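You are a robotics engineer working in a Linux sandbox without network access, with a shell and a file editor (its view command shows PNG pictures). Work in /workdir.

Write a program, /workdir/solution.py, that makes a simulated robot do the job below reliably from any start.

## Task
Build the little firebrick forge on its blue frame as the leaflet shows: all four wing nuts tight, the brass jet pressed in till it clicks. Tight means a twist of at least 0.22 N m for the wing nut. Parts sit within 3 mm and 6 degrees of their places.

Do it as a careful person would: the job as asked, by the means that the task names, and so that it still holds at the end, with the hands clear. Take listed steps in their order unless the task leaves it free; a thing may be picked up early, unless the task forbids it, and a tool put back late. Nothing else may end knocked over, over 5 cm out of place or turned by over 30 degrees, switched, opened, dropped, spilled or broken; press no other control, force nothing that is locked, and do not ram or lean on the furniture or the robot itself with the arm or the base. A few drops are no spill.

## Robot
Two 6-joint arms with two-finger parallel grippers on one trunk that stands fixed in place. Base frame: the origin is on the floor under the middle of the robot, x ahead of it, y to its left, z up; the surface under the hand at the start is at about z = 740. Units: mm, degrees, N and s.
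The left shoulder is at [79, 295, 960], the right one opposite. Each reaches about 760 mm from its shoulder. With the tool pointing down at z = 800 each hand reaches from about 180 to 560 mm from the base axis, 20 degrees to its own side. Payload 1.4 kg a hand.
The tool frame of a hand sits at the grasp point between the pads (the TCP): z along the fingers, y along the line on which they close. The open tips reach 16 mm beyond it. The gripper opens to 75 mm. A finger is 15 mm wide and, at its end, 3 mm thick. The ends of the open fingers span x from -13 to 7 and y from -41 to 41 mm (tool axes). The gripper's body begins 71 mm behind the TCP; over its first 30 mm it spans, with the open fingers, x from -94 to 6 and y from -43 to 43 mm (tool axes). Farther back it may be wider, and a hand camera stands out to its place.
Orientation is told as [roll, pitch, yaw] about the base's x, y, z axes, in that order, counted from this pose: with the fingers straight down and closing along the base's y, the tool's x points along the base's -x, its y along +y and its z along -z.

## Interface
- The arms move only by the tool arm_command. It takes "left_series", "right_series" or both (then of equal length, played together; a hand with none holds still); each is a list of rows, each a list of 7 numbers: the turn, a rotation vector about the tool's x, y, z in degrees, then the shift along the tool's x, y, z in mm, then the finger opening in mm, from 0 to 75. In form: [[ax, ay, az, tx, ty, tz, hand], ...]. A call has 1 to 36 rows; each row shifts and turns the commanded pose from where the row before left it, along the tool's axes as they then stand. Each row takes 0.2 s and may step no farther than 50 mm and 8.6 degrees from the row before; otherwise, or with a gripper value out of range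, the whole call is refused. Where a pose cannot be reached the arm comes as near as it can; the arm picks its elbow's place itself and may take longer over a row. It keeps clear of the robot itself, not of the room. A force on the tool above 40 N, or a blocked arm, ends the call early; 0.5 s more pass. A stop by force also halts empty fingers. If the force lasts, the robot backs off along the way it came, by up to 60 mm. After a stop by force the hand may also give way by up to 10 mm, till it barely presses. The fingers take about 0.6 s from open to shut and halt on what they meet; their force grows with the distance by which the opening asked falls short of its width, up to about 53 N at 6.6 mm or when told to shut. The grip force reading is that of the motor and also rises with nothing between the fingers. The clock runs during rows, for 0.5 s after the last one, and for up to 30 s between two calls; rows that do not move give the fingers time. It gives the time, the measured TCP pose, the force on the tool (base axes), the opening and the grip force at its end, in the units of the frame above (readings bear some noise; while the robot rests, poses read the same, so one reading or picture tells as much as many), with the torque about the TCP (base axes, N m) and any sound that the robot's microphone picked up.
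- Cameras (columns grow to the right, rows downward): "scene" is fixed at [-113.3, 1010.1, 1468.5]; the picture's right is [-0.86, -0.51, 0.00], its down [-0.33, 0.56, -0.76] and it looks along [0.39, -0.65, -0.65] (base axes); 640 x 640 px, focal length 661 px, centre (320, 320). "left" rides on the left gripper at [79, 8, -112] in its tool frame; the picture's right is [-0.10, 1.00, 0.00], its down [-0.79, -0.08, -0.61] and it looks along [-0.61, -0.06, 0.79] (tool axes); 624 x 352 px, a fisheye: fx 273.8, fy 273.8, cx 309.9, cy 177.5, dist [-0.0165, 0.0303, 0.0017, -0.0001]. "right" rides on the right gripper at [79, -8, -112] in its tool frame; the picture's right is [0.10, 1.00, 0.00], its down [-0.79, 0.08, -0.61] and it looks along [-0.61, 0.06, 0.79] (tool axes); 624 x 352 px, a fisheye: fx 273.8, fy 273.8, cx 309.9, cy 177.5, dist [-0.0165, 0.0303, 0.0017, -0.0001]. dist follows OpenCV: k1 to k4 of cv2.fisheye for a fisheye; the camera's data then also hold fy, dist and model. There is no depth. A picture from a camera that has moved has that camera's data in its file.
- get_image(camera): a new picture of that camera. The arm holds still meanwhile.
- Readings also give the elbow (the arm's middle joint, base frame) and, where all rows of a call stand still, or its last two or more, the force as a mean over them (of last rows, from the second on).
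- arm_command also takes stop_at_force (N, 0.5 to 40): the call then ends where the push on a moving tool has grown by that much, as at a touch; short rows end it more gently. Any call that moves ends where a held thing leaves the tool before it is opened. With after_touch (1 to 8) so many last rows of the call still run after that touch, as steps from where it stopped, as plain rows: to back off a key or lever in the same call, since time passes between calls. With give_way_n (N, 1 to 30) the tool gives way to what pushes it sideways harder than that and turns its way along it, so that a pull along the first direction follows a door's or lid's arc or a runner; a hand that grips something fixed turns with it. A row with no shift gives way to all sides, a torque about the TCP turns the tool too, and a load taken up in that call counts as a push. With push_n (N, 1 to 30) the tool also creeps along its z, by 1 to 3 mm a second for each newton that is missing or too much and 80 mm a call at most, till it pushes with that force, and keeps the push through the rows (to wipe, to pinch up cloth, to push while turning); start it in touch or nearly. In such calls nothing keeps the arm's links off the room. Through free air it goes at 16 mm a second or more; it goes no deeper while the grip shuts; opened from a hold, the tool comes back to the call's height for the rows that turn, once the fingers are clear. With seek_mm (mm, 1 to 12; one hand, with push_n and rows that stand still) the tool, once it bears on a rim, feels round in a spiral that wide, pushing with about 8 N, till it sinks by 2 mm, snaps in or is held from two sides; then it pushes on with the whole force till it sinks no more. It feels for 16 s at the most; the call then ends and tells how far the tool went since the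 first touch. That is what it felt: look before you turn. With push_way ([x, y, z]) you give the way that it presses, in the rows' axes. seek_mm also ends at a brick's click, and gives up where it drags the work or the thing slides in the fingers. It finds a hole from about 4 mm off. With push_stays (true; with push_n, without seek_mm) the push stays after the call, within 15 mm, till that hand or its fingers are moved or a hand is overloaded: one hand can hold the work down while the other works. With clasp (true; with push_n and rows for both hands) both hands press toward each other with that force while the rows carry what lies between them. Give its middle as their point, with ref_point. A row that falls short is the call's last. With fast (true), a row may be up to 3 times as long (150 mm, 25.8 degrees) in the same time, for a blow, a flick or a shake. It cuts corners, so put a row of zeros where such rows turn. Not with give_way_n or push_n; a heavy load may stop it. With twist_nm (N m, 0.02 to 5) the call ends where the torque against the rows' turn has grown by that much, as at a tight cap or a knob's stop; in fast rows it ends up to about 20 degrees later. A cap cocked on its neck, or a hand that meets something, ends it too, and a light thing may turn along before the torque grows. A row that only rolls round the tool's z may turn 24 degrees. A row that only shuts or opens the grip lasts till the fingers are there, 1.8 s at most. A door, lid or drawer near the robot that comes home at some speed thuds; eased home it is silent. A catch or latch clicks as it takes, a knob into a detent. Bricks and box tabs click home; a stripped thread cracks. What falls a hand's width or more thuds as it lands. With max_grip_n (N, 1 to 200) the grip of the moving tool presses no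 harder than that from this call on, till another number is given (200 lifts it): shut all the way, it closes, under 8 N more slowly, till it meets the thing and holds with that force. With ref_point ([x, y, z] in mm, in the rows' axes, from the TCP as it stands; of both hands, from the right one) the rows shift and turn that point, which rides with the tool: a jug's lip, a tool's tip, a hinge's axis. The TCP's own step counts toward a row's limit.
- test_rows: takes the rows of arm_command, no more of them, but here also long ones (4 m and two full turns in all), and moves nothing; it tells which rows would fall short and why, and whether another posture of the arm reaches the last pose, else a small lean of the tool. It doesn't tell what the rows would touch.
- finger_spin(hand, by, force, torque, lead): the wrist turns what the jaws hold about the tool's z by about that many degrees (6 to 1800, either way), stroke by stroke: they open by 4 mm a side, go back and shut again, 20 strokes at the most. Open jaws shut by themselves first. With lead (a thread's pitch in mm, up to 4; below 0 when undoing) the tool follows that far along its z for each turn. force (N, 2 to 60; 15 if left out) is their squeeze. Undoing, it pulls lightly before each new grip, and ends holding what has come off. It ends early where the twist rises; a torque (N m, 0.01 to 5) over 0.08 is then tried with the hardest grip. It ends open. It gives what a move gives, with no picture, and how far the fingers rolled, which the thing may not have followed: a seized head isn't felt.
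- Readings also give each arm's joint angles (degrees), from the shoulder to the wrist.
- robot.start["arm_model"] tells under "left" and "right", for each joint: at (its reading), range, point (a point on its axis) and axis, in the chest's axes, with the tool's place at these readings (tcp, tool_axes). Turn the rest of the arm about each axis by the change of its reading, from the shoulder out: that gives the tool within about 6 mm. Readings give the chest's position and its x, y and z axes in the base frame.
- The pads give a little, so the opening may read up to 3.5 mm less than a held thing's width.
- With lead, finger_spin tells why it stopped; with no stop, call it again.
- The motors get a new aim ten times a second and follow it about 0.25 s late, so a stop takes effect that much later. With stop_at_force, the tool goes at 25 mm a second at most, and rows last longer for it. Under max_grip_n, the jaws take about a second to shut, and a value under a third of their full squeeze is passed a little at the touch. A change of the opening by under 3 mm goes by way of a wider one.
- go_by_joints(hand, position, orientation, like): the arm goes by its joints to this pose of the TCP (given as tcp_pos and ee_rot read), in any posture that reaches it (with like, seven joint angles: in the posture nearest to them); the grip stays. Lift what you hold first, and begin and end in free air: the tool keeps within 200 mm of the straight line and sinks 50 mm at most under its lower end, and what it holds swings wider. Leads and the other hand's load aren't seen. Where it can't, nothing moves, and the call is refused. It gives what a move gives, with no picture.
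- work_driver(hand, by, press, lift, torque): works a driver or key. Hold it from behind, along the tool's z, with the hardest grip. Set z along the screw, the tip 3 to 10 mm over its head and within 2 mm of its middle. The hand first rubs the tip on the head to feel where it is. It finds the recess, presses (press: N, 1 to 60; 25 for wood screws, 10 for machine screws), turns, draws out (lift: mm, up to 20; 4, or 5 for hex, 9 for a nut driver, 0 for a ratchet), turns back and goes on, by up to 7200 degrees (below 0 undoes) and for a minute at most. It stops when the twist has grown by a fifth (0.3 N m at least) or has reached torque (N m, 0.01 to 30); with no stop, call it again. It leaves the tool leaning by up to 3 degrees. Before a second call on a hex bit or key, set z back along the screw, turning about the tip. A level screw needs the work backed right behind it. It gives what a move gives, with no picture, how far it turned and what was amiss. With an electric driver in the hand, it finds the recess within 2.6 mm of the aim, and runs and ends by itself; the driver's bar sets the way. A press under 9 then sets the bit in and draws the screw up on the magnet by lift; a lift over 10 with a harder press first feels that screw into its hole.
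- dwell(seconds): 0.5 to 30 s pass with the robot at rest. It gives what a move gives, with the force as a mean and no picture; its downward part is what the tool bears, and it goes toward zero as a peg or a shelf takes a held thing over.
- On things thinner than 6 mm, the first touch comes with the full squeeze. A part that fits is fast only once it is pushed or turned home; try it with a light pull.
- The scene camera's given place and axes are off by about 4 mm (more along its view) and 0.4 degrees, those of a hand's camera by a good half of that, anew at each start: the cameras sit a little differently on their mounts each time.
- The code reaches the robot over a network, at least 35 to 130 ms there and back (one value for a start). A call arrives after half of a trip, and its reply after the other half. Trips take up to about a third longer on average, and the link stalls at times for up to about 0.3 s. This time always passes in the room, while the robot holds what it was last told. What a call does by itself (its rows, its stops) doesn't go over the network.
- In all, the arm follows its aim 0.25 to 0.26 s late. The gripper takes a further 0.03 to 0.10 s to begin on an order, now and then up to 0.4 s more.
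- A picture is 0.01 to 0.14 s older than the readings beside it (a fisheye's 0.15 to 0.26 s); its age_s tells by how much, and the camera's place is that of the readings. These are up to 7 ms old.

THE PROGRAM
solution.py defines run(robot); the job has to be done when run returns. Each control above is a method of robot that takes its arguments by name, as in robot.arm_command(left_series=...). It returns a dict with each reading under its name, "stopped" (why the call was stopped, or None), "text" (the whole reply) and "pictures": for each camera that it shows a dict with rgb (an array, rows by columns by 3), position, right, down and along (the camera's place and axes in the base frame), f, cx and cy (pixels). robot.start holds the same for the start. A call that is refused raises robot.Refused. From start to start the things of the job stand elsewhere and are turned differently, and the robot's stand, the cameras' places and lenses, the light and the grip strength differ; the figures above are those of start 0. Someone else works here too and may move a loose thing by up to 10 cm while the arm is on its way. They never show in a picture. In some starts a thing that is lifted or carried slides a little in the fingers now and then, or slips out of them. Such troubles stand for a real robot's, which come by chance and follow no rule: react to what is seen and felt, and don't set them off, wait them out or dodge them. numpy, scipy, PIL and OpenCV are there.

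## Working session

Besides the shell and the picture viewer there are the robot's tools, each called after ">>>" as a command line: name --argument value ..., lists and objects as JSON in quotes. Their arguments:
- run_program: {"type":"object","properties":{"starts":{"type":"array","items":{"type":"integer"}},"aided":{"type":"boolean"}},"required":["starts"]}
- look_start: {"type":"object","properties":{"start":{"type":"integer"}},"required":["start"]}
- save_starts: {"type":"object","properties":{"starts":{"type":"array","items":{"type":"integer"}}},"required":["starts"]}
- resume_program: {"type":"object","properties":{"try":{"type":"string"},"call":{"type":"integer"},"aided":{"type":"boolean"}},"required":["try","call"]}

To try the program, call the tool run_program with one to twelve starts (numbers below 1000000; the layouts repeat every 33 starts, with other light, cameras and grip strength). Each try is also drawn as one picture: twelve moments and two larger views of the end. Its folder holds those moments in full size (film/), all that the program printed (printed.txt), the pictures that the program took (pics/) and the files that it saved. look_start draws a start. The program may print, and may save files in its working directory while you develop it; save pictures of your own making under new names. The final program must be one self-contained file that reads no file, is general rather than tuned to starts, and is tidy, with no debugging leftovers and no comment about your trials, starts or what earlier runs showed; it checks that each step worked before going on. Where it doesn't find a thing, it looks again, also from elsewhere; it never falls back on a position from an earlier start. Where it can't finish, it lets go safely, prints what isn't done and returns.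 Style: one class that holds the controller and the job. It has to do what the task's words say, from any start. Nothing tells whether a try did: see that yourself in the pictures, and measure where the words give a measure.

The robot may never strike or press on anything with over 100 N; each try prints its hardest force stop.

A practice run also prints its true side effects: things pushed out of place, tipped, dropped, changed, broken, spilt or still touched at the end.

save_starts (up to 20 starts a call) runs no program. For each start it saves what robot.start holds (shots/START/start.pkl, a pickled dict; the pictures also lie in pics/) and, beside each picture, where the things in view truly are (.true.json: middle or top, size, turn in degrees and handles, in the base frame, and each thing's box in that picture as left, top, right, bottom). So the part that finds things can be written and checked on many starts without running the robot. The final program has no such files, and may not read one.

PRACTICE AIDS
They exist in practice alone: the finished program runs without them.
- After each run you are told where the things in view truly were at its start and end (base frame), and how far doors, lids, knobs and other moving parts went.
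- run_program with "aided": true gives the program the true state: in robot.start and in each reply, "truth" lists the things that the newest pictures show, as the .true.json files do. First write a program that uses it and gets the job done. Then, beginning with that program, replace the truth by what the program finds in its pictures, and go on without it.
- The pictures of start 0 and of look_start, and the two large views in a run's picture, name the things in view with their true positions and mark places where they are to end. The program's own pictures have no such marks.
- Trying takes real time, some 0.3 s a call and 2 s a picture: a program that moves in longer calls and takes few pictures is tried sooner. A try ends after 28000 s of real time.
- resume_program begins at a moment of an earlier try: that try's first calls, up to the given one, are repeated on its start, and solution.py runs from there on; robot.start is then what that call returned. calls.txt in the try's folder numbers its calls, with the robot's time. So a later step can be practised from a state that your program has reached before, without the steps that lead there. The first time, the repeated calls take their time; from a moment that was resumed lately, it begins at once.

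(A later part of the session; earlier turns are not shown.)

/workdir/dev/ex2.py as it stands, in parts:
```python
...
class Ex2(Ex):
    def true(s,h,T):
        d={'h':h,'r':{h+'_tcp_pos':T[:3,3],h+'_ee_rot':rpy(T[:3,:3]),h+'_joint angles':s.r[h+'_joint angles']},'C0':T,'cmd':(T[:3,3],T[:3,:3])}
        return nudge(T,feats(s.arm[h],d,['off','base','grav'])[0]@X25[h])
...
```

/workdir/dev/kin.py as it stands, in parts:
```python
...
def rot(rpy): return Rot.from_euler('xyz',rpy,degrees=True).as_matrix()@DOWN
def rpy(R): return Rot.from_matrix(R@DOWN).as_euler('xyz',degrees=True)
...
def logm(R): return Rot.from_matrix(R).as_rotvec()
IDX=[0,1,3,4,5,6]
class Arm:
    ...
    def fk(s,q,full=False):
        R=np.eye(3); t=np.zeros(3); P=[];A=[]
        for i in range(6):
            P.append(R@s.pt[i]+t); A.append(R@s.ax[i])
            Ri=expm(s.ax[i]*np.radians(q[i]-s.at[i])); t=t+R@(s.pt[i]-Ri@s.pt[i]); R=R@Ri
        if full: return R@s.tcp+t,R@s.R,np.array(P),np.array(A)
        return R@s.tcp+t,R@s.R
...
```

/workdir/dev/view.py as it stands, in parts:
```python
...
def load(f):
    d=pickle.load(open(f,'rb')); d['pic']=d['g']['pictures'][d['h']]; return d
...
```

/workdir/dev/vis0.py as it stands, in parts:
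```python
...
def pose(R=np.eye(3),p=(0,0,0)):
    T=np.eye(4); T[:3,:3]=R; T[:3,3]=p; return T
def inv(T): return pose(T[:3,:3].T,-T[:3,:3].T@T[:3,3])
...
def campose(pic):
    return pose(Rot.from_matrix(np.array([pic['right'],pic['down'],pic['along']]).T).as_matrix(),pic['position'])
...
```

View /workdir/tmp/m.png

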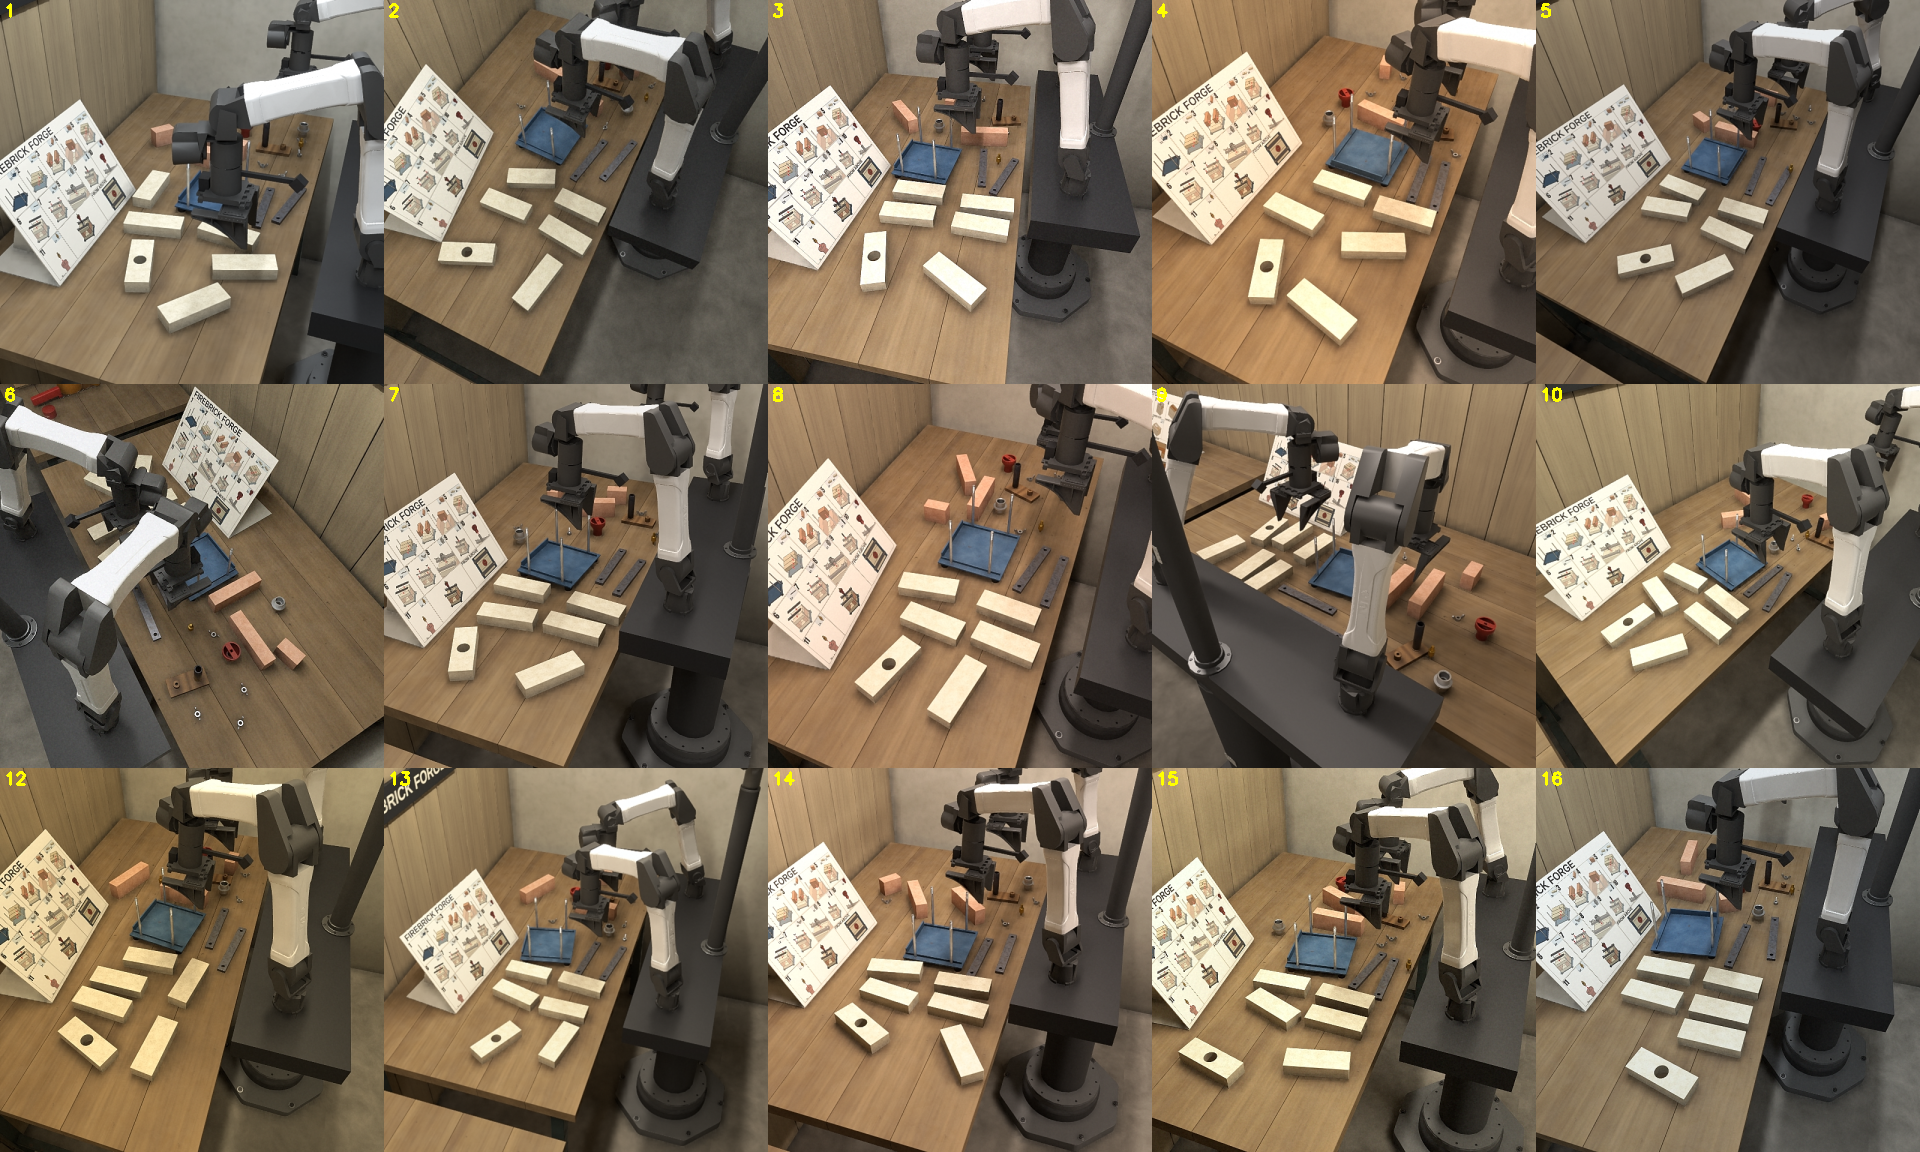

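```bash
cd /workdir; cat > tmp/geo.py <<'E'
import sys; sys.path.insert(0,'/workdir/dev')
from kin import *; import pickle,json,glob
np.set_printoptions(precision=3,suppress=True,linewidth=200)
V=[]
for i in range(33):
    st=pickle.load(open(f'/workdir/shots/{i}/start.pkl','rb')); st['chest position']=[0,0,960]
    for h,s in (('left',1),('right',-1)):
        a=Arm(st,h); p,R,P,A=a.fk([0,0,90,90,90,0],True)
        V.append(np.r_[(np.vstack([P,p])-[0,300*s,0]).ravel(),rpy(R)])
V=np.array(V); print(V.mean(0).reshape(-1,3)); print(V.std(0).reshape(-1,3)); print(st['arm_model']['right']['range'])
from vis0 import *
for h in ('left','right'):
    M=[]
    for i in range(33):
        st=pickle.load(open(f'/workdir/shots/{i}/start.pkl','rb'))
        T=inv(pose(rot(st[h+'_ee_rot']),st[h+'_tcp_pos']))@campose(st['pictures'][h]); M.append(np.r_[T[:3,3],np.degrees(logm(T[:3,:3])),st['pictures'][h]['f'],st['pictures'][h]['cx']])
    print(np.mean(M,0),np.std(M,0))
E={}
for i in range(33):
    seen={}
    for f in glob.glob(f'shots/{i}/pics/*.true.json'):
        d=json.load(open(f))
        for t in (d if isinstance(d,list) else d['things']): seen[(t['name'],*t['centre'])]=t
    for t in seen.values(): E.setdefault(t['name'],[]).append(t['centre'])
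for k,v in E.items(): print(k,len(v),np.min(v,0),np.max(v,0))
E
python3 tmp/geo.py
```

```text
[[  60.       0.     919.1  ]
 [  79.999   -0.006  960.   ]
 [  80.004   -0.001 1224.004]
 [ 325.004    0.    1284.004]
 [ 364.505   -0.002 1210.   ]
 [ 325.005   -0.002 1174.701]
 [ 281.003    0.006 1043.702]
 [  -0.001    0.001    0.   ]]
[[0.    0.    0.   ]
 [0.028 0.039 0.   ]
 [0.031 0.038 0.029]
 [0.033 0.037 0.03 ]
 [0.03  0.031 0.041]
 [0.032 0.03  0.03 ]
 [0.033 0.032 0.032]
 [0.004 0.005 0.004]]
[[-148.0, 173.0], [-88.0, 118.0], [0.0, 0.0], [2.0, 175.0], [-88.0, 88.0], [2.0, 178.0], [-118.0, 118.0]]
[  79.412    7.633 -111.726  -28.444  -31.382   91.783  273.8    309.9  ] [0.357 0.304 0.175 0.073 0.061 0.056 0.    0.   ]
[  79.145   -7.47  -110.88   -30.563  -27.718   81.111  273.8    309.9  ] [0.74  0.761 0.222 0.063 0.059 0.048 0.    0.   ]
forge frame 33 [374. -31. 822.] [607. 192. 822.]
flat firebrick 165 [235. -23. 756.] [668. 641. 756.]
bored firebrick 33 [374. 239. 756.] [659. 648. 756.]
long firebrick 66 [ 275. -414.  768.] [757. 113. 768.]
clamp bar 66 [ 204. -209.  745.] [457. 189. 745.]
short firebrick 33 [ 323. -535.  768.] [753.  43. 768.]
burner nozzle 33 [ 234. -501.  763.] [749.  44. 763.]
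burner pipe 33 [ 291. -370.  796.] [ 482. -142.  796.]
air bell 33 [ 249. -526.  765.] [664. -49. 765.]
wing nut 33 [ 224. -395.  749.] [608.  49. 749.]
```

```bash
cd /workdir; cat > tmp/geo2.py <<'E'
import sys; sys.path.insert(0,'/workdir/dev')
from vis0 import *; from view import *
np.set_printoptions(precision=3,suppress=True,linewidth=200)
for run in ('004_start25','004_start11'):
  st=pickle.load(open(f'shots/{run.split("start")[1]}/start.pkl','rb'))
  for h in ('left','right'):
    M=[];a=Arm(st,h);Q=[]
    for f in sorted(glob.glob(f'runs/{run}/snap*.pkl')):
        d=load(f)
        if d['h']!=h: continue
        r=d['r']; T0=pose(rot(r[h+'_ee_rot']),r[h+'_tcp_pos'])
        T=inv(T0)@campose(d['pic']); M.append(np.r_[T[:3,3],np.degrees(logm(T[:3,:3]))])
        q=np.array(r[h+'_joint angles'])[IDX]; p,R=a.fk(q); Q.append(np.r_[T0[:3,3]-p,np.degrees(logm(T0[:3,:3]@R.T)),r['chest position']])
    print(run,h,np.mean(M,0),np.std(M,0)); print('   ',np.mean(Q,0),np.std(Q,0))
print(np.array(M)[:10]); print(d['r']['text'])
E
python3 tmp/geo2.py
```

```text
004_start25 left [  79.454    7.503 -111.749  -28.38   -31.418   91.713] [0.336 0.236 0.158 0.082 0.086 0.044]
    [  0.079   0.141   0.055   0.002   0.015  -0.024  -0.1    -0.2   959.9  ] [0.171 0.203 0.253 0.037 0.067 0.048 0.    0.    0.   ]
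004_start25 right [  79.094   -7.714 -110.674  -30.495  -27.736   81.061] [0.429 0.53  0.186 0.047 0.096 0.053]
    [  0.157   0.129   0.131  -0.004  -0.006  -0.009  -0.1    -0.2   959.9  ] [0.226 0.212 0.219 0.04  0.046 0.047 0.    0.    0.   ]
004_start11 left [  79.686    7.442 -111.793  -28.437  -31.441   91.773] [0.389 0.272 0.209 0.061 0.058 0.065]
    [  0.105   0.03   -0.072   0.005   0.007   0.021  -0.1     0.1   960.   ] [0.178 0.22  0.247 0.05  0.051 0.044 0.    0.    0.   ]
004_start11 right [  79.411   -8.496 -110.561  -30.52   -27.768   81.103] [0.629 0.545 0.251 0.072 0.047 0.031]
    [  0.067  -0.042   0.015  -0.009  -0.001   0.016  -0.1     0.1   960.   ] [0.184 0.206 0.245 0.047 0.056 0.053 0.    0.    0.   ]
[[  80.691   -8.12  -110.697  -30.476  -27.706   81.12 ]
 [  79.823   -9.102 -110.908  -30.465  -27.83    81.076]
 [  78.977   -8.542 -110.273  -30.493  -27.81    81.107]
 [  79.992   -9.079 -110.824  -30.466  -27.819   81.059]
 [  79.276   -9.383 -110.322  -30.542  -27.772   81.126]
 [  79.515   -9.063 -110.561  -30.52   -27.706   81.164]
 [  78.981   -7.812 -110.222  -30.613  -27.805   81.129]
 [  79.7     -9.084 -110.796  -30.538  -27.761   81.06 ]
 [  78.899   -8.463 -110.533  -30.509  -27.775   81.127]
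 [  79.09    -7.964 -110.456  -30.608  -27.767   81.055]]
time: 120.4
left_tcp_pos: [301.0, 400.7, 980.6]
left_ee_rot: [0.4, -0.2, 9.6]
left_ft_force: [-0.5, 0.5, 0.4]
left_torque: [0.0, 0.01, 0.01]
left_opening: 75.0
left_gripper_force: 0.1
left_joint angles: [-20.6, 6.7, 0.0, 97.3, 75.6, 90.4, -11.0]
left_elbow: [108.1, 317.8, 1222.1]
right_tcp_pos: [317.3, -411.1, 952.3]
right_ee_rot: [-11.8, -8.5, 55.9]
right_ft_force: [1.2, -1.5, 1.7]
right_torque: [0.03, 0.04, 0.0]
right_opening: 75.0
right_gripper_force: 0.1
right_joint angles: [-17.5, -7.9, 0.0, 118.5, 55.7, 85.4, -72.0]
right_elbow: [43.9, -294.9, 1221.0]
right joints allow a turn about the tool's z of: [200.0, -40.0]
chest position: [-0.1, 0.1, 960.0]
chest axes: [[1.0, 0.0, 0.0], [0.0, 1.0, 0.0], [0.0, 0.0, 1.0]]
```

```bash
mkdir -p /workdir/src; cd /workdir; cat > src/a_geom.py <<'E'
"""Builds the firebrick forge with two soft arms and their hand cameras.

The arms' readings are off by several degrees, so one Kalman filter estimates the errors of both
arms together with the poses of all parts, by fitting the parts' edges in every picture.
Lengths are in mm and joint angles in degrees; a pose is a 4 x 4 matrix.
"""
import itertools
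from types import SimpleNamespace as Record

import cv2
import numpy as np

cv2.setNumThreads(1)

HANDS = ('left', 'right')
EX, EY, EZ = np.eye(3)
DEG = np.pi / 180


# ---------------------------------------------------------------- poses

def norm(v):
    return np.sqrt((np.asarray(v) ** 2).sum(-1))


def unit(v):
    return v / (norm(v)[..., None] + 1e-12)


def wrap(angle, period=360):
    return (angle + period / 2) % period - period / 2


def shift(x=0., y=0., z=0.):
    T = np.tile(np.eye(4), np.broadcast(x, y, z).shape + (1, 1))
    T[..., 0, 3], T[..., 1, 3], T[..., 2, 3] = x, y, z
    return T


def turn(axis, angle):
    """Turn by angle (one or many) about the axis 'x', 'y' or 'z'."""
    i = ('xyz'.index(axis) + 1) % 3
    j = (i + 1) % 3
    c, s = np.cos(np.radians(angle)), np.sin(np.radians(angle))
    T = np.tile(np.eye(4), np.shape(angle) + (1, 1))
    T[..., i, i], T[..., i, j], T[..., j, i], T[..., j, j] = c, -s, s, c
    return T


def inverse(T):
    out = np.array(T)
    out[..., :3, :3] = np.swapaxes(T[..., :3, :3], -1, -2)
    out[..., :3, 3] = -(out[..., :3, :3] @ T[..., :3, 3:])[..., 0]
    return out


def apply(T, points):
    """The points as moved by one pose, or by each of a stack of poses."""
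    if T.ndim == 2:
        return points @ T[:3, :3].T + T[:3, 3]
    return points @ np.swapaxes(T[..., :3, :3], -1, -2) + T[..., None, :3, 3]


def motion(step):
    """The pose given by a shift and a rotation vector in radians."""
    T = shift(*step[:3])
    T[:3, :3] = cv2.Rodrigues(np.array(step[3:], float))[0]
    return T


def step_between(A, B):
    """Shift and rotation vector, in A's axes, that lead from pose A to pose B."""
    D = inverse(A) @ B
    return np.r_[D[:3, 3], cv2.Rodrigues(D[:3, :3])[0].ravel()]


def skew(v):
    return np.array([[0, -v[2], v[1]], [v[2], 0, -v[0]], [-v[1], v[0], 0]])


def adjoint(T):
    """Carries a small motion from T's own axes into the axes that T is given in."""
    A = np.zeros((6, 6))
    A[:3, :3] = A[3:, 3:] = T[:3, :3]
    A[:3, 3:] = skew(T[:3, 3]) @ T[:3, :3]
    return A


def heading(T):
    return np.degrees(np.arctan2(T[1, 0] - T[0, 1], T[0, 0] + T[1, 1]))


def lean(T):
    return np.degrees(np.arccos(np.clip(T[2, 2], -1, 1)))


def line(A, B, pace=10.):
    """Poses on the straight way from A (left out) to B, at most pace apart."""
    step = step_between(A, B)
    n = int(max(norm(step[:3]), 250 * norm(step[3:])) / pace) + 1
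    return np.array([A @ motion(step * k / n) for k in range(1, n + 1)])


# ---------------------------------------------------------------- the arms

DOWN = np.diag([-1., 1., -1., 1.])
SHOULDER, UPPER_ARM, FOREARM, WRIST_LINK = 20., 264., (245., 60.), 74.
WRIST_TO_TCP = shift(-44., 0, -166.3) @ DOWN
JOINT_LOW = np.array([-100., -60., 8., -88., -88., -118.])
JOINT_HIGH = np.array([100., 118., 175., 88., 88., 118.])
STIFFNESS = np.array([80., 80., 80., 40., 10., 10.]) * DEG      # N m per degree
FRICTION = np.array([.3, .55, .4, .35, .3, .3])                 # degrees that a moving joint trails


def forward(base, q, joints=False):
    """Tool poses at the joint angles q; with joints, also a point on each axis and the axes."""
    q = np.moveaxis(np.asarray(q, float), -1, 0)
    links = [shift(*base) @ turn('z', q[0])]
    for link in (shift(SHOULDER) @ turn('y', q[1]),
                 shift(z=UPPER_ARM) @ turn('y', q[2] - 90),
                 shift(FOREARM[0], 0, FOREARM[1]) @ turn('y', q[3] - 90),
                 shift(z=-WRIST_LINK) @ turn('x', q[4]),
                 turn('z', q[5])):
        links.append(links[-1] @ link)
    tool = links[-1] @ WRIST_TO_TCP
    if not joints:
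        return tool
    points = np.stack([T[..., :3, 3] for T in links], -2)
    axes = np.stack([T[..., :3, k] for T, k in zip(links, (2, 1, 1, 1, 0, 2))], -2)
    return tool, points, axes


def backward(base, T):
    """Joint angles for tool poses, and by how many degrees they keep off the nearest limit."""
    W = T @ inverse(WRIST_TO_TCP)
    x, y, z = np.moveaxis(W[..., :3, 3] - base, -1, 0)
    bearing = np.degrees(np.arctan2(y, x))
    M = turn('z', -bearing) @ W
    pitch = np.arctan2(M[..., 0, 2], M[..., 2, 2])
    out = np.hypot(x, y) - SHOULDER + WRIST_LINK * np.sin(pitch)
    up = z + WRIST_LINK * np.cos(pitch)
    forearm = np.hypot(*FOREARM)
    cos_bend = (out ** 2 + up ** 2 - UPPER_ARM ** 2 - forearm ** 2) / (2 * UPPER_ARM * forearm)
    bend = np.arccos(np.clip(cos_bend, -1, 1))
    inner = np.arctan2(forearm * np.sin(bend), UPPER_ARM + forearm * np.cos(bend))
    shoulder = np.degrees(np.arctan2(out, up) - inner)
    elbow = np.degrees(bend + np.arctan2(FOREARM[1], FOREARM[0]))
    q = np.stack([bearing, shoulder, elbow, np.degrees(pitch) + 180 - shoulder - elbow,
                  -np.degrees(np.arcsin(np.clip(M[..., 1, 2], -1, 1))),
                  np.degrees(np.arctan2(M[..., 1, 0], M[..., 1, 1]))], -1)
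    spare = np.minimum(q - JOINT_LOW, JOINT_HIGH - q).min(-1)
    return q, np.minimum(spare, (np.degrees(bend) - 12) / 2)


def jacobian(base, q):
    """Motion of the tool, in its own axes, for one degree at each joint."""
    T, points, axes = forward(base, q, joints=True)
    R = T[:3, :3]
    return np.vstack([(np.cross(axes, T[:3, 3] - points) @ R).T, (axes @ R).T]) * DEG


def joint_torques(base, q, point, force):
    """Torques in N m that a force at a point puts on the joints."""
    _, points, axes = forward(base, q, joints=True)
    return (np.cross(point - points, force) * axes).sum(1) / 1000


def own_weight_torques(base, q):
    T, points, axes = forward(base, q, joints=True)
    masses = ((1.3, points[1:3].mean(0)), (1., points[2:4].mean(0)),
              (.45, points[4] + 40 * axes[4]), (.4, points[5] + 35 * T[:3, 2]),
              (.6, points[5] + 75 * T[:3, 2]))
    torques = np.zeros(6)
    for n, (mass, centre) in enumerate(masses, 2):
        arm = centre - points[:n]
        torques[:n] += mass * 9.81e-3 * (arm[:, 0] * axes[:n, 1] - arm[:, 1] * axes[:n, 0])
    return torques


def tool_pose(base, bearing, reach, z, tilt=0., roll=0.):
    """A tool pose told from the arm's first axis; tilt leans the fingers outward."""
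    return (shift(base[0], base[1], z) @ turn('z', bearing) @ shift(reach)
            @ turn('y', -tilt) @ turn('z', roll) @ DOWN)
E
cat > solution.py <<'E'
exec(open('/workdir/src/a_geom.py').read())
import pickle
SURVEY=[(55,250,985,-4,0),(0,205,985,-3,0),(-55,250,985,-4,0),(-40,400,985,0,-20),(-15,440,985,10,50),(-10,330,985,0,90),(10,330,985,0,-90),(10,440,985,10,-50),(40,400,985,0,20)]
def run(robot):
    r=robot.start; base={'left':np.array([60,300,960.]),'right':np.array([60,-300,960.])}
    def rd(h):
        a=r[h+'_ee_rot']; return shift(*r[h+'_tcp_pos'])@turn('z',a[2])@turn('y',a[1])@turn('x',a[0])@DOWN
    cmd={h:rd(h) for h in HANDS}
    log=[dict(r=r,cmd=dict(cmd),pics=r['pictures'])]
    for s in SURVEY:
        q0={h:backward(base[h],cmd[h])[0] for h in HANDS}; q1={h:backward(base[h],tool_pose(base[h],*s)) for h in HANDS}
        assert q1['left'][1]>0,q1
        for n in range(3,80):
            t=np.r_[np.linspace(0,1,n+1),1]; t=.5*t+.25*(1-np.cos(np.pi*t))
            P={h:forward(base[h],q0[h]+t[:,None]*(q1[h][0]-q0[h])) for h in HANDS}
            S={h:np.array([step_between(a,b) for a,b in zip(P[h],P[h][1:])]) for h in HANDS}
            if all(norm(S[h][:,:3]).max()<45 and norm(S[h][:,3:]).max()<.148 for h in HANDS): break
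        rows={h:np.c_[S[h][:,3:]/DEG,S[h][:,:3],np.full(n+1,75)] for h in HANDS}
        for i in range(0,n+1,36): r=robot.arm_command(**{h+'_series':rows[h][i:i+36].tolist() for h in HANDS})
        if r['stopped']: print(r['stopped'])
        cmd={h:P[h][-1] for h in HANDS}
        g={h:robot.get_image(camera=h) for h in HANDS+(('scene',) if s[0]==-55 else ())}
        log.append(dict(r=r,cmd=cmd,pics={h:g[h]['pictures'][h] for h in g},truth=[g[h].get('truth') for h in g]))
    pickle.dump(log,open('survey.pkl','wb'))
E
python3 - <<'E'
exec(open('/workdir/solution.py').read())
b=np.array([60,300,960.])
for s in SURVEY:
    T=tool_pose(b,*s); q,m=backward(b,T); print(q.round(1),m,abs(forward(b,q)-T).max())
print(forward(b,[-13.8,9.8,95,75.3,-.1,13.7]))
E
df -h /workdir
```

```text
[55.   8.4 95.3 80.3  0.  -0. ] 7.657358083222064 5.684341886080802e-14
[  0.   -2.3 106.3  79.   -0.    0. ] 9.013898364855805 1.1796119636642288e-16
[-55.    8.4  95.3  80.3  -0.    0. ] 7.657358083222064 2.842170943040401e-14
[-42.   42.9  44.2  92.8  -0.  -18. ] -4.839374411982163 1.1368683772161603e-13
[-10.6  37.9  52.6  79.6  -0.8  45.7] 8.411488092770696 5.684341886080802e-14
[-2.4 13.3 88.5 78.1 -0.  82.4] 9.852066556467705 2.7755575615628914e-16
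[  2.4  13.3  88.5  78.1  -0.  -82.4] 9.852066556467705 2.7755575615628914e-16
[  5.6  37.9  52.6  79.6   0.8 -45.7] 8.411488092770696 5.684341886080802e-14
[42.  42.9 44.2 92.8 -0.  18. ] -4.839374411982135 5.684341886080802e-14
[[-9.99996253e-01  1.74245163e-03 -2.11126483e-03  3.23503124e+02]
 [ 1.74515362e-03  9.99997660e-01 -1.27862963e-03  2.24247940e+02]
 [ 2.10903194e-03 -1.28230932e-03 -9.99996954e-01  9.75366295e+02]
 [ 0.00000000e+00  0.00000000e+00  0.00000000e+00  1.00000000e+00]]
Filesystem      Size  Used Avail Use% Mounted on
/dev/vda        252G  1.9G   80G   3% /
```

```bash
cd /workdir; sed -i 's/(-40,400,985,0,-20)/(-40,410,985,5,-20)/; s/(40,400,985,0,20)/(40,410,985,5,20)/' solution.py; python3 - <<'E'
exec(open('/workdir/solution.py').read())
b=np.array([60,300,960.])
print([backward(b,tool_pose(b,*s))[1].round(1) for s in SURVEY])
E
```

```text
[np.float64(7.7), np.float64(9.0), np.float64(7.7), np.float64(2.3), np.float64(8.4), np.float64(9.9), np.float64(9.9), np.float64(8.4), np.float64(2.3)]
```

>>> run_program --starts '[0,1,2,3,4,6,10,11,21,24]' --aided true

```text
start 0: the program ran to its end; ended at 27 s after 28 calls; force stops 0; side effects: none; picture: runs/011_start0/film.png
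truly, at the start (base frame, mm): forge frame middle [450.0, 185.0, 822.0], turned -97.0 degrees; flat firebrick middle [299.0, 342.0, 756.0], turned -4.0 degrees; flat firebrick middle [479.0, 352.0, 756.0], turned 2.0 degrees; flat firebrick middle [291.0, 456.0, 756.0], turned 0.0 degrees; flat firebrick middle [485.0, 437.0, 756.0], turned 1.0 degrees; flat firebrick middle [295.0, 641.0, 756.0], turned -37.0 degrees; bored firebrick middle [455.0, 597.0, 756.0], turned -53.0 degrees; long firebrick middle [470.0, 5.0, 768.0], turned -91.0 degrees; clamp bar middle [237.0, 178.0, 745.0], turned -102.0 degrees; long firebrick middle [658.0, -92.0, 768.0], turned -102.0 degrees; clamp bar middle [301.0, 168.0, 745.0], turned -89.0 degrees; short firebrick middle [666.0, 16.0, 768.0], turned 56.0 degrees; burner nozzle middle [234.0, -286.0, 763.0], turned 97.0 degrees; burner pipe middle [311.0, -144.0, 796.0], turned -88.0 degrees; air bell middle [275.0, -69.0, 765.0], turned -64.0 degrees; wing nut middle [513.0, 49.0, 749.0], turned -1.0 degrees
truly, at the end (base frame, mm): forge frame middle [450.0, 185.0, 822.0], turned -97.0 degrees; flat firebrick middle [299.0, 342.0, 756.0], turned -4.0 degrees; flat firebrick middle [479.0, 352.0, 756.0], turned 2.0 degrees; flat firebrick middle [291.0, 456.0, 756.0], turned 0.0 degrees; flat firebrick middle [485.0, 437.0, 756.0], turned 1.0 degrees; flat firebrick middle [295.0, 641.0, 756.0], turned -37.0 degrees; bored firebrick middle [455.0, 597.0, 756.0], turned -53.0 degrees; long firebrick middle [470.0, 5.0, 768.0], turned -91.0 degrees; clamp bar middle [237.0, 178.0, 745.0], turned -102.0 degrees; long firebrick middle [658.0, -92.0, 768.0], turned -102.0 degrees; clamp bar middle [301.0, 168.0, 745.0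], turned -89.0 degrees; short firebrick middle [666.0, 16.0, 768.0], turned 56.0 degrees; burner nozzle middle [234.0, -286.0, 763.0], turned 97.0 degrees; burner pipe middle [311.0, -144.0, 796.0], turned -88.0 degrees; air bell middle [275.0, -69.0, 765.0], turned -64.0 degrees; wing nut middle [513.0, 49.0, 749.0], turned -1.0 degrees
stopped in row 9 (right hand): the arm was blocked (forearm on something outside); the commanded pose is now the measured one
stopped in row 3 (right hand): the arm was blocked; the commanded pose is now the measured one

start 1: the program ran to its end; ended at 29 s after 28 calls; force stops 0; side effects: none; picture: runs/011_start1/film.png
truly, at the start (base frame, mm): forge frame middle [479.0, -22.0, 822.0], turned -94.0 degrees; flat firebrick middle [403.0, 137.0, 756.0], turned -8.0 degrees; flat firebrick middle [668.0, 4.0, 756.0], turned 91.0 degrees; flat firebrick middle [336.0, 240.0, 756.0], turned 19.0 degrees; flat firebrick middle [597.0, 160.0, 756.0], turned 10.0 degrees; flat firebrick middle [404.0, 400.0, 756.0], turned -131.0 degrees; bored firebrick middle [568.0, 315.0, 756.0], turned 108.0 degrees; long firebrick middle [559.0, -202.0, 768.0], turned -100.0 degrees; clamp bar middle [282.0, -65.0, 745.0], turned -102.0 degrees; long firebrick middle [547.0, -287.0, 768.0], turned -94.0 degrees; clamp bar middle [348.0, -30.0, 745.0], turned -89.0 degrees; short firebrick middle [753.0, -292.0, 768.0], turned -130.0 degrees; burner nozzle middle [317.0, -501.0, 763.0], turned 127.0 degrees; burner pipe middle [420.0, -361.0, 796.0], turned -89.0 degrees; air bell middle [504.0, -435.0, 765.0], turned 52.0 degrees; wing nut middle [331.0, -209.0, 749.0], turned 54.0 degrees
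truly, at the end (base frame, mm): forge frame middle [479.0, -22.0, 822.0], turned -94.0 degrees; flat firebrick middle [403.0, 137.0, 756.0], turned -8.0 degrees; flat firebrick middle [668.0, 4.0, 756.0], turned 91.0 degrees; flat firebrick middle [336.0, 240.0, 756.0], turned 19.0 degrees; flat firebrick middle [597.0, 160.0, 756.0], turned 10.0 degrees; flat firebrick middle [404.0, 400.0, 756.0], turned -131.0 degrees; bored firebrick middle [568.0, 315.0, 756.0], turned 108.0 degrees; long firebrick middle [559.0, -202.0, 768.0], turned -100.0 degrees; clamp bar middle [282.0, -65.0, 745.0], turned -102.0 degrees; long firebrick middle [547.0, -287.0, 768.0], turned -94.0 degrees; clamp bar middle [348.0, -30.0, 745.0], turned -89.0 degrees; short firebrick middle [753.0, -292.0, 768.0], turned -130.0 degrees; wing nut middle [331.0, -209.0, 749.0], turned 54.0 degrees; wing nut middle [401.0, -249.0, 749.0], turned 168.0 degrees; burner rest middle [390.0, -362.0, 755.0], turned -89.0 degrees; polish tin middle [370.0, 910.0, 756.0], turned -90.0 degrees

start 2: the program ran to its end; ended at 26 s after 28 calls; force stops 0; side effects: none; picture: runs/011_start2/film.png
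truly, at the start (base frame, mm): forge frame middle [476.0, 150.0, 822.0], turned -94.0 degrees; flat firebrick middle [274.0, 367.0, 756.0], turned -4.0 degrees; flat firebrick middle [456.0, 337.0, 756.0], turned 23.0 degrees; flat firebrick middle [275.0, 471.0, 756.0], turned -8.0 degrees; flat firebrick middle [479.0, 455.0, 756.0], turned 1.0 degrees; flat firebrick middle [284.0, 622.0, 756.0], turned -101.0 degrees; bored firebrick middle [501.0, 633.0, 756.0], turned 22.0 degrees; long firebrick middle [445.0, -24.0, 768.0], turned -97.0 degrees; clamp bar middle [230.0, 148.0, 745.0], turned 77.0 degrees; long firebrick middle [599.0, -112.0, 768.0], turned -105.0 degrees; clamp bar middle [320.0, 187.0, 745.0], turned -101.0 degrees; short firebrick middle [340.0, -253.0, 768.0], turned 40.0 degrees; burner nozzle middle [280.0, -62.0, 763.0], turned 123.0 degrees; burner pipe middle [425.0, -168.0, 796.0], turned -87.0 degrees; air bell middle [434.0, -258.0, 765.0], turned 85.0 degrees; wing nut middle [353.0, -104.0, 749.0], turned -94.0 degrees
truly, at the end (base frame, mm): forge frame middle [476.0, 150.0, 822.0], turned -94.0 degrees; flat firebrick middle [274.0, 367.0, 756.0], turned -4.0 degrees; flat firebrick middle [456.0, 337.0, 756.0], turned 23.0 degrees; flat firebrick middle [275.0, 471.0, 756.0], turned -8.0 degrees; flat firebrick middle [479.0, 455.0, 756.0], turned 1.0 degrees; flat firebrick middle [284.0, 622.0, 756.0], turned -101.0 degrees; bored firebrick middle [501.0, 633.0, 756.0], turned 22.0 degrees; long firebrick middle [445.0, -24.0, 768.0], turned -97.0 degrees; clamp bar middle [230.0, 148.0, 745.0], turned 77.0 degrees; long firebrick middle [599.0, -112.0, 768.0], turned -105.0 degrees; clamp bar middle [320.0,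 187.0, 745.0], turned -101.0 degrees; short firebrick middle [340.0, -253.0, 768.0], turned 40.0 degrees; burner nozzle middle [280.0, -62.0, 763.0], turned 123.0 degrees; burner pipe middle [425.0, -168.0, 796.0], turned -87.0 degrees; air bell middle [434.0, -258.0, 765.0], turned 85.0 degrees; wing nut middle [353.0, -104.0, 749.0], turned -94.0 degrees
stopped in row 8 (right hand): the arm was blocked; the commanded pose is now the measured one
stopped in row 2 (right hand): the arm was blocked; the commanded pose is now the measured one

start 3: the program ran to its end; ended at 28 s after 28 calls; force stops 0; side effects: none; picture: runs/011_start3/film.png
truly, at the start (base frame, mm): forge frame middle [494.0, 139.0, 822.0], turned -95.0 degrees; flat firebrick middle [275.0, 308.0, 756.0], turned 3.0 degrees; flat firebrick middle [480.0, 288.0, 756.0], turned 1.0 degrees; flat firebrick middle [282.0, 388.0, 756.0], turned -2.0 degrees; flat firebrick middle [486.0, 381.0, 756.0], turned 4.0 degrees; flat firebrick middle [319.0, 561.0, 756.0], turned -31.0 degrees; bored firebrick middle [519.0, 543.0, 756.0], turned -71.0 degrees; long firebrick middle [331.0, -26.0, 768.0], turned 98.0 degrees; clamp bar middle [238.0, 150.0, 745.0], turned 73.0 degrees; long firebrick middle [653.0, -103.0, 768.0], turned 40.0 degrees; clamp bar middle [314.0, 119.0, 745.0], turned 96.0 degrees; short firebrick middle [496.0, -242.0, 768.0], turned 84.0 degrees; burner nozzle middle [507.0, -67.0, 763.0], turned -36.0 degrees; burner pipe middle [295.0, -176.0, 796.0], turned -76.0 degrees; air bell middle [424.0, -174.0, 765.0], turned 120.0 degrees; wing nut middle [481.0, -336.0, 749.0], turned -169.0 degrees
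truly, at the end (base frame, mm): forge frame middle [494.0, 139.0, 822.0], turned -95.0 degrees; flat firebrick middle [275.0, 308.0, 756.0], turned 3.0 degrees; flat firebrick middle [480.0, 288.0, 756.0], turned 1.0 degrees; flat firebrick middle [282.0, 388.0, 756.0], turned -2.0 degrees; flat firebrick middle [486.0, 381.0, 756.0], turned 4.0 degrees; flat firebrick middle [319.0, 561.0, 756.0], turned -31.0 degrees; bored firebrick middle [519.0, 543.0, 756.0], turned -71.0 degrees; long firebrick middle [331.0, -26.0, 768.0], turned 98.0 degrees; clamp bar middle [238.0, 150.0, 745.0], turned 73.0 degrees; long firebrick middle [653.0, -103.0, 768.0], turned 40.0 degrees; clamp bar middle [314.0, 119.0, 745.0], turned 96.0 degrees; short firebrick middle [496.0, -242.0, 768.0], turned 84.0 degrees; burner nozzle middle [507.0, -67.0, 763.0], turned -36.0 degrees; burner pipe middle [295.0, -176.0, 796.0], turned -76.0 degrees; air bell middle [424.0, -174.0, 765.0], turned 120.0 degrees; wing nut middle [481.0, -336.0, 749.0], turned -169.0 degrees
stopped in row 2 (right hand): the arm was blocked; the commanded pose is now the measured one

start 4: the program ran to its end; ended at 31 s after 28 calls; force stops 0; side effects: none; picture: runs/011_start4/film.png
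truly, at the start (base frame, mm): forge frame middle [494.0, -2.0, 822.0], turned -1.0 degrees; flat firebrick middle [327.0, 167.0, 756.0], turned 3.0 degrees; flat firebrick middle [507.0, 149.0, 756.0], turned 0.0 degrees; flat firebrick middle [363.0, 288.0, 756.0], turned 23.0 degrees; flat firebrick middle [581.0, 283.0, 756.0], turned -6.0 degrees; flat firebrick middle [399.0, 487.0, 756.0], turned -16.0 degrees; bored firebrick middle [554.0, 451.0, 756.0], turned -67.0 degrees; long firebrick middle [514.0, -163.0, 768.0], turned -103.0 degrees; clamp bar middle [273.0, 20.0, 745.0], turned -85.0 degrees; long firebrick middle [449.0, -304.0, 768.0], turned 180.0 degrees; clamp bar middle [333.0, 14.0, 745.0], turned 93.0 degrees; short firebrick middle [610.0, -454.0, 768.0], turned 101.0 degrees; burner nozzle middle [667.0, -98.0, 763.0], turned -112.0 degrees; burner pipe middle [375.0, -182.0, 796.0], turned -73.0 degrees; air bell middle [664.0, -217.0, 765.0], turned 135.0 degrees; wing nut middle [608.0, -302.0, 749.0], turned -160.0 degrees
truly, at the end (base frame, mm): forge frame middle [494.0, -2.0, 822.0], turned -1.0 degrees; flat firebrick middle [327.0, 167.0, 756.0], turned 3.0 degrees; flat firebrick middle [507.0, 149.0, 756.0], turned 0.0 degrees; flat firebrick middle [363.0, 288.0, 756.0], turned 23.0 degrees; flat firebrick middle [581.0, 283.0, 756.0], turned -6.0 degrees; flat firebrick middle [399.0, 487.0, 756.0], turned -16.0 degrees; bored firebrick middle [554.0, 451.0, 756.0], turned -67.0 degrees; long firebrick middle [514.0, -163.0, 768.0], turned -103.0 degrees; clamp bar middle [273.0, 20.0, 745.0], turned -85.0 degrees; long firebrick middle [449.0, -304.0, 768.0], turned 180.0 degrees; clamp bar middle [333.0, 14.0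, 745.0], turned 93.0 degrees; short firebrick middle [610.0, -454.0, 768.0], turned 101.0 degrees; burner nozzle middle [667.0, -98.0, 763.0], turned -112.0 degrees; burner pipe middle [375.0, -182.0, 796.0], turned -73.0 degrees; air bell middle [664.0, -217.0, 765.0], turned 135.0 degrees; wing nut middle [608.0, -302.0, 749.0], turned -160.0 degrees

start 6: the program ran to its end; ended at 30 s after 28 calls; force stops 0; side effects: none; picture: runs/011_start6/film.png
truly, at the start (base frame, mm): forge frame middle [485.0, -1.0, 822.0], turned -87.0 degrees; flat firebrick middle [297.0, 172.0, 756.0], turned 18.0 degrees; flat firebrick middle [499.0, 200.0, 756.0], turned 7.0 degrees; flat firebrick middle [306.0, 272.0, 756.0], turned 4.0 degrees; flat firebrick middle [483.0, 294.0, 756.0], turned -3.0 degrees; flat firebrick middle [363.0, 465.0, 756.0], turned 120.0 degrees; bored firebrick middle [508.0, 451.0, 756.0], turned -124.0 degrees; long firebrick middle [529.0, -143.0, 768.0], turned 91.0 degrees; clamp bar middle [353.0, 8.0, 745.0], turned -94.0 degrees; long firebrick middle [486.0, -293.0, 768.0], turned -179.0 degrees; clamp bar middle [270.0, -58.0, 745.0], turned -96.0 degrees; short firebrick middle [554.0, -379.0, 768.0], turned 104.0 degrees; burner nozzle middle [621.0, -241.0, 763.0], turned -177.0 degrees; burner pipe middle [306.0, -307.0, 796.0], turned -100.0 degrees; air bell middle [416.0, -297.0, 765.0], turned -90.0 degrees; wing nut middle [398.0, -395.0, 749.0], turned -97.0 degrees
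truly, at the end (base frame, mm): forge frame middle [485.0, -1.0, 822.0], turned -87.0 degrees; flat firebrick middle [297.0, 172.0, 756.0], turned 18.0 degrees; flat firebrick middle [499.0, 200.0, 756.0], turned 7.0 degrees; flat firebrick middle [306.0, 272.0, 756.0], turned 4.0 degrees; flat firebrick middle [483.0, 294.0, 756.0], turned -3.0 degrees; flat firebrick middle [363.0, 465.0, 756.0], turned 120.0 degrees; bored firebrick middle [508.0, 451.0, 756.0], turned -124.0 degrees; long firebrick middle [529.0, -143.0, 768.0], turned 91.0 degrees; clamp bar middle [353.0, 8.0, 745.0], turned -94.0 degrees; long firebrick middle [486.0, -293.0, 768.0], turned -179.0 degrees; clamp bar middle [270.0, -58.0, 745.0], turned -96.0 degrees; short firebrick middle [554.0, -379.0, 768.0], turned 104.0 degrees; burner nozzle middle [621.0, -241.0, 763.0], turned -177.0 degrees; burner pipe middle [306.0, -307.0, 796.0], turned -100.0 degrees; air bell middle [416.0, -297.0, 765.0], turned -90.0 degrees; wing nut middle [398.0, -395.0, 749.0], turned -97.0 degrees

start 10: the program ran to its end; ended at 26 s after 28 calls; force stops 0; side effects: none; picture: runs/011_start10/film.png
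truly, at the start (base frame, mm): forge frame middle [524.0, 179.0, 822.0], turned -92.0 degrees; flat firebrick middle [410.0, 328.0, 756.0], turned -3.0 degrees; flat firebrick middle [591.0, 341.0, 756.0], turned 10.0 degrees; flat firebrick middle [401.0, 421.0, 756.0], turned 1.0 degrees; flat firebrick middle [590.0, 452.0, 756.0], turned -11.0 degrees; flat firebrick middle [426.0, 582.0, 756.0], turned -116.0 degrees; bored firebrick middle [565.0, 587.0, 756.0], turned 90.0 degrees; long firebrick middle [757.0, -182.0, 768.0], turned 75.0 degrees; clamp bar middle [328.0, 162.0, 745.0], turned -77.0 degrees; long firebrick middle [677.0, -43.0, 768.0], turned -34.0 degrees; clamp bar middle [393.0, 156.0, 745.0], turned -90.0 degrees; short firebrick middle [404.0, -274.0, 768.0], turned -108.0 degrees; burner nozzle middle [464.0, 11.0, 763.0], turned -144.0 degrees; burner pipe middle [386.0, -171.0, 796.0], turned -85.0 degrees; air bell middle [550.0, -343.0, 765.0], turned 14.0 degrees; wing nut middle [526.0, 1.0, 749.0], turned 24.0 degrees
truly, at the end (base frame, mm): forge frame middle [524.0, 179.0, 822.0], turned -92.0 degrees; flat firebrick middle [410.0, 328.0, 756.0], turned -3.0 degrees; flat firebrick middle [591.0, 341.0, 756.0], turned 10.0 degrees; flat firebrick middle [401.0, 421.0, 756.0], turned 1.0 degrees; flat firebrick middle [590.0, 452.0, 756.0], turned -11.0 degrees; flat firebrick middle [426.0, 582.0, 756.0], turned -116.0 degrees; bored firebrick middle [565.0, 587.0, 756.0], turned 90.0 degrees; long firebrick middle [757.0, -182.0, 768.0], turned 75.0 degrees; clamp bar middle [328.0, 162.0, 745.0], turned -77.0 degrees; long firebrick middle [677.0, -43.0, 768.0], turned -34.0 degrees; clamp bar middle [393.0, 156.0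, 745.0], turned -90.0 degrees; short firebrick middle [404.0, -274.0, 768.0], turned -108.0 degrees; burner nozzle middle [464.0, 11.0, 763.0], turned -144.0 degrees; burner pipe middle [386.0, -171.0, 796.0], turned -85.0 degrees; air bell middle [550.0, -343.0, 765.0], turned 14.0 degrees; wing nut middle [526.0, 1.0, 749.0], turned 24.0 degrees
stopped in row 9 (right hand): the arm was blocked (forearm on something outside); the commanded pose is now the measured one
stopped in row 3 (right hand): the arm was blocked; the commanded pose is now the measured one

start 11: the program ran to its end; ended at 31 s after 28 calls; force stops 0; side effects: none; picture: runs/011_start11/film.png
truly, at the start (base frame, mm): forge frame middle [607.0, 24.0, 822.0], turned -170.0 degrees; flat firebrick middle [393.0, 190.0, 756.0], turned -5.0 degrees; flat firebrick middle [563.0, 182.0, 756.0], turned -2.0 degrees; flat firebrick middle [403.0, 291.0, 756.0], turned 13.0 degrees; flat firebrick middle [591.0, 281.0, 756.0], turned 8.0 degrees; flat firebrick middle [465.0, 416.0, 756.0], turned 9.0 degrees; bored firebrick middle [659.0, 438.0, 756.0], turned -108.0 degrees; long firebrick middle [566.0, -269.0, 768.0], turned 101.0 degrees; clamp bar middle [339.0, 17.0, 745.0], turned -85.0 degrees; long firebrick middle [740.0, -239.0, 768.0], turned 138.0 degrees; clamp bar middle [457.0, 19.0, 745.0], turned -94.0 degrees; short firebrick middle [700.0, -358.0, 768.0], turned -10.0 degrees; burner nozzle middle [616.0, -135.0, 763.0], turned -26.0 degrees; burner pipe middle [426.0, -313.0, 796.0], turned -96.0 degrees; air bell middle [388.0, -388.0, 765.0], turned -1.0 degrees; wing nut middle [437.0, -128.0, 749.0], turned 37.0 degrees
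truly, at the end (base frame, mm): forge frame middle [607.0, 24.0, 822.0], turned -170.0 degrees; flat firebrick middle [393.0, 190.0, 756.0], turned -5.0 degrees; flat firebrick middle [563.0, 182.0, 756.0], turned -2.0 degrees; flat firebrick middle [403.0, 291.0, 756.0], turned 13.0 degrees; flat firebrick middle [591.0, 281.0, 756.0], turned 8.0 degrees; flat firebrick middle [465.0, 416.0, 756.0], turned 9.0 degrees; bored firebrick middle [659.0, 438.0, 756.0], turned -108.0 degrees; long firebrick middle [566.0, -269.0, 768.0], turned 101.0 degrees; clamp bar middle [339.0, 17.0, 745.0], turned -85.0 degrees; long firebrick middle [740.0, -239.0, 768.0], turned 138.0 degrees; clamp bar middle [457.0, 19.0, 745.0], turned -94.0 degrees; short firebrick middle [700.0, -358.0, 768.0], turned -10.0 degrees; burner nozzle middle [616.0, -135.0, 763.0], turned -26.0 degrees; burner pipe middle [426.0, -313.0, 796.0], turned -96.0 degrees; air bell middle [388.0, -388.0, 765.0], turned -1.0 degrees; wing nut middle [437.0, -128.0, 749.0], turned 37.0 degrees

start 21: the program ran to its end; ended at 27 s after 28 calls; force stops 0; side effects: none; picture: runs/011_start21/film.png
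truly, at the start (base frame, mm): forge frame middle [532.0, 56.0, 822.0], turned -89.0 degrees; flat firebrick middle [416.0, 520.0, 756.0], turned -176.0 degrees; flat firebrick middle [560.0, 219.0, 756.0], turned -6.0 degrees; flat firebrick middle [392.0, 308.0, 756.0], turned 84.0 degrees; flat firebrick middle [574.0, 298.0, 756.0], turned -179.0 degrees; flat firebrick middle [401.0, 437.0, 756.0], turned 2.0 degrees; bored firebrick middle [613.0, 483.0, 756.0], turned -112.0 degrees; long firebrick middle [691.0, 113.0, 768.0], turned -4.0 degrees; clamp bar middle [341.0, 67.0, 745.0], turned -87.0 degrees; long firebrick middle [544.0, -315.0, 768.0], turned 12.0 degrees; clamp bar middle [393.0, 83.0, 745.0], turned -92.0 degrees; short firebrick middle [675.0, -99.0, 768.0], turned -38.0 degrees; burner nozzle middle [632.0, -230.0, 763.0], turned 19.0 degrees; burner pipe middle [427.0, -273.0, 796.0], turned -88.0 degrees; air bell middle [460.0, -155.0, 765.0], turned -101.0 degrees; wing nut middle [591.0, -132.0, 749.0], turned 85.0 degrees
truly, at the end (base frame, mm): forge frame middle [532.0, 56.0, 822.0], turned -89.0 degrees; flat firebrick middle [416.0, 520.0, 756.0], turned -176.0 degrees; flat firebrick middle [560.0, 219.0, 756.0], turned -6.0 degrees; flat firebrick middle [392.0, 308.0, 756.0], turned 84.0 degrees; flat firebrick middle [574.0, 298.0, 756.0], turned -179.0 degrees; flat firebrick middle [401.0, 437.0, 756.0], turned 2.0 degrees; bored firebrick middle [613.0, 483.0, 756.0], turned -112.0 degrees; long firebrick middle [691.0, 113.0, 768.0], turned -4.0 degrees; clamp bar middle [341.0, 67.0, 745.0], turned -87.0 degrees; long firebrick middle [544.0, -315.0, 768.0], turned 12.0 degrees; clamp bar middle [393.0, 83.0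, 745.0], turned -92.0 degrees; short firebrick middle [675.0, -99.0, 768.0], turned -38.0 degrees; burner nozzle middle [632.0, -230.0, 763.0], turned 19.0 degrees; burner pipe middle [427.0, -273.0, 796.0], turned -88.0 degrees; air bell middle [460.0, -155.0, 765.0], turned -101.0 degrees; wing nut middle [591.0, -132.0, 749.0], turned 85.0 degrees
stopped in row 3 (right hand): the arm was blocked; the commanded pose is now the measured one

start 24: the program ran to its end; ended at 30 s after 28 calls; force stops 0; side effects: none; picture: runs/011_start24/film.png
truly, at the start (base frame, mm): forge frame middle [582.0, 36.0, 822.0], turned -106.0 degrees; flat firebrick middle [383.0, 211.0, 756.0], turned 5.0 degrees; flat firebrick middle [553.0, 200.0, 756.0], turned 0.0 degrees; flat firebrick middle [408.0, 472.0, 756.0], turned 166.0 degrees; flat firebrick middle [600.0, 303.0, 756.0], turned 0.0 degrees; flat firebrick middle [418.0, 345.0, 756.0], turned -16.0 degrees; bored firebrick middle [592.0, 481.0, 756.0], turned 86.0 degrees; long firebrick middle [599.0, -154.0, 768.0], turned -92.0 degrees; clamp bar middle [314.0, 7.0, 745.0], turned -91.0 degrees; long firebrick middle [664.0, -235.0, 768.0], turned 94.0 degrees; clamp bar middle [424.0, -79.0, 745.0], turned 94.0 degrees; short firebrick middle [718.0, -339.0, 768.0], turned 46.0 degrees; burner nozzle middle [482.0, -254.0, 763.0], turned -164.0 degrees; burner pipe middle [468.0, -328.0, 796.0], turned -85.0 degrees; air bell middle [599.0, -453.0, 765.0], turned -13.0 degrees; wing nut middle [332.0, -257.0, 749.0], turned -94.0 degrees
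truly, at the end (base frame, mm): forge frame middle [582.0, 36.0, 822.0], turned -106.0 degrees; flat firebrick middle [383.0, 211.0, 756.0], turned 5.0 degrees; flat firebrick middle [553.0, 200.0, 756.0], turned 0.0 degrees; flat firebrick middle [408.0, 472.0, 756.0], turned 166.0 degrees; flat firebrick middle [600.0, 303.0, 756.0], turned 0.0 degrees; flat firebrick middle [418.0, 345.0, 756.0], turned -16.0 degrees; bored firebrick middle [592.0, 481.0, 756.0], turned 86.0 degrees; long firebrick middle [599.0, -154.0, 768.0], turned -92.0 degrees; clamp bar middle [314.0, 7.0, 745.0], turned -91.0 degrees; long firebrick middle [664.0, -235.0, 768.0], turned 94.0 degrees; clamp bar middle [424.0, -79.0, 745.0], turned 94.0 degrees; short firebrick middle [718.0, -339.0, 768.0], turned 46.0 degrees; burner nozzle middle [482.0, -254.0, 763.0], turned -164.0 degrees; burner pipe middle [468.0, -328.0, 796.0], turned -85.0 degrees; wing nut middle [332.0, -257.0, 749.0], turned -94.0 degrees; wing nut middle [386.0, -428.0, 749.0], turned 176.0 degrees
```

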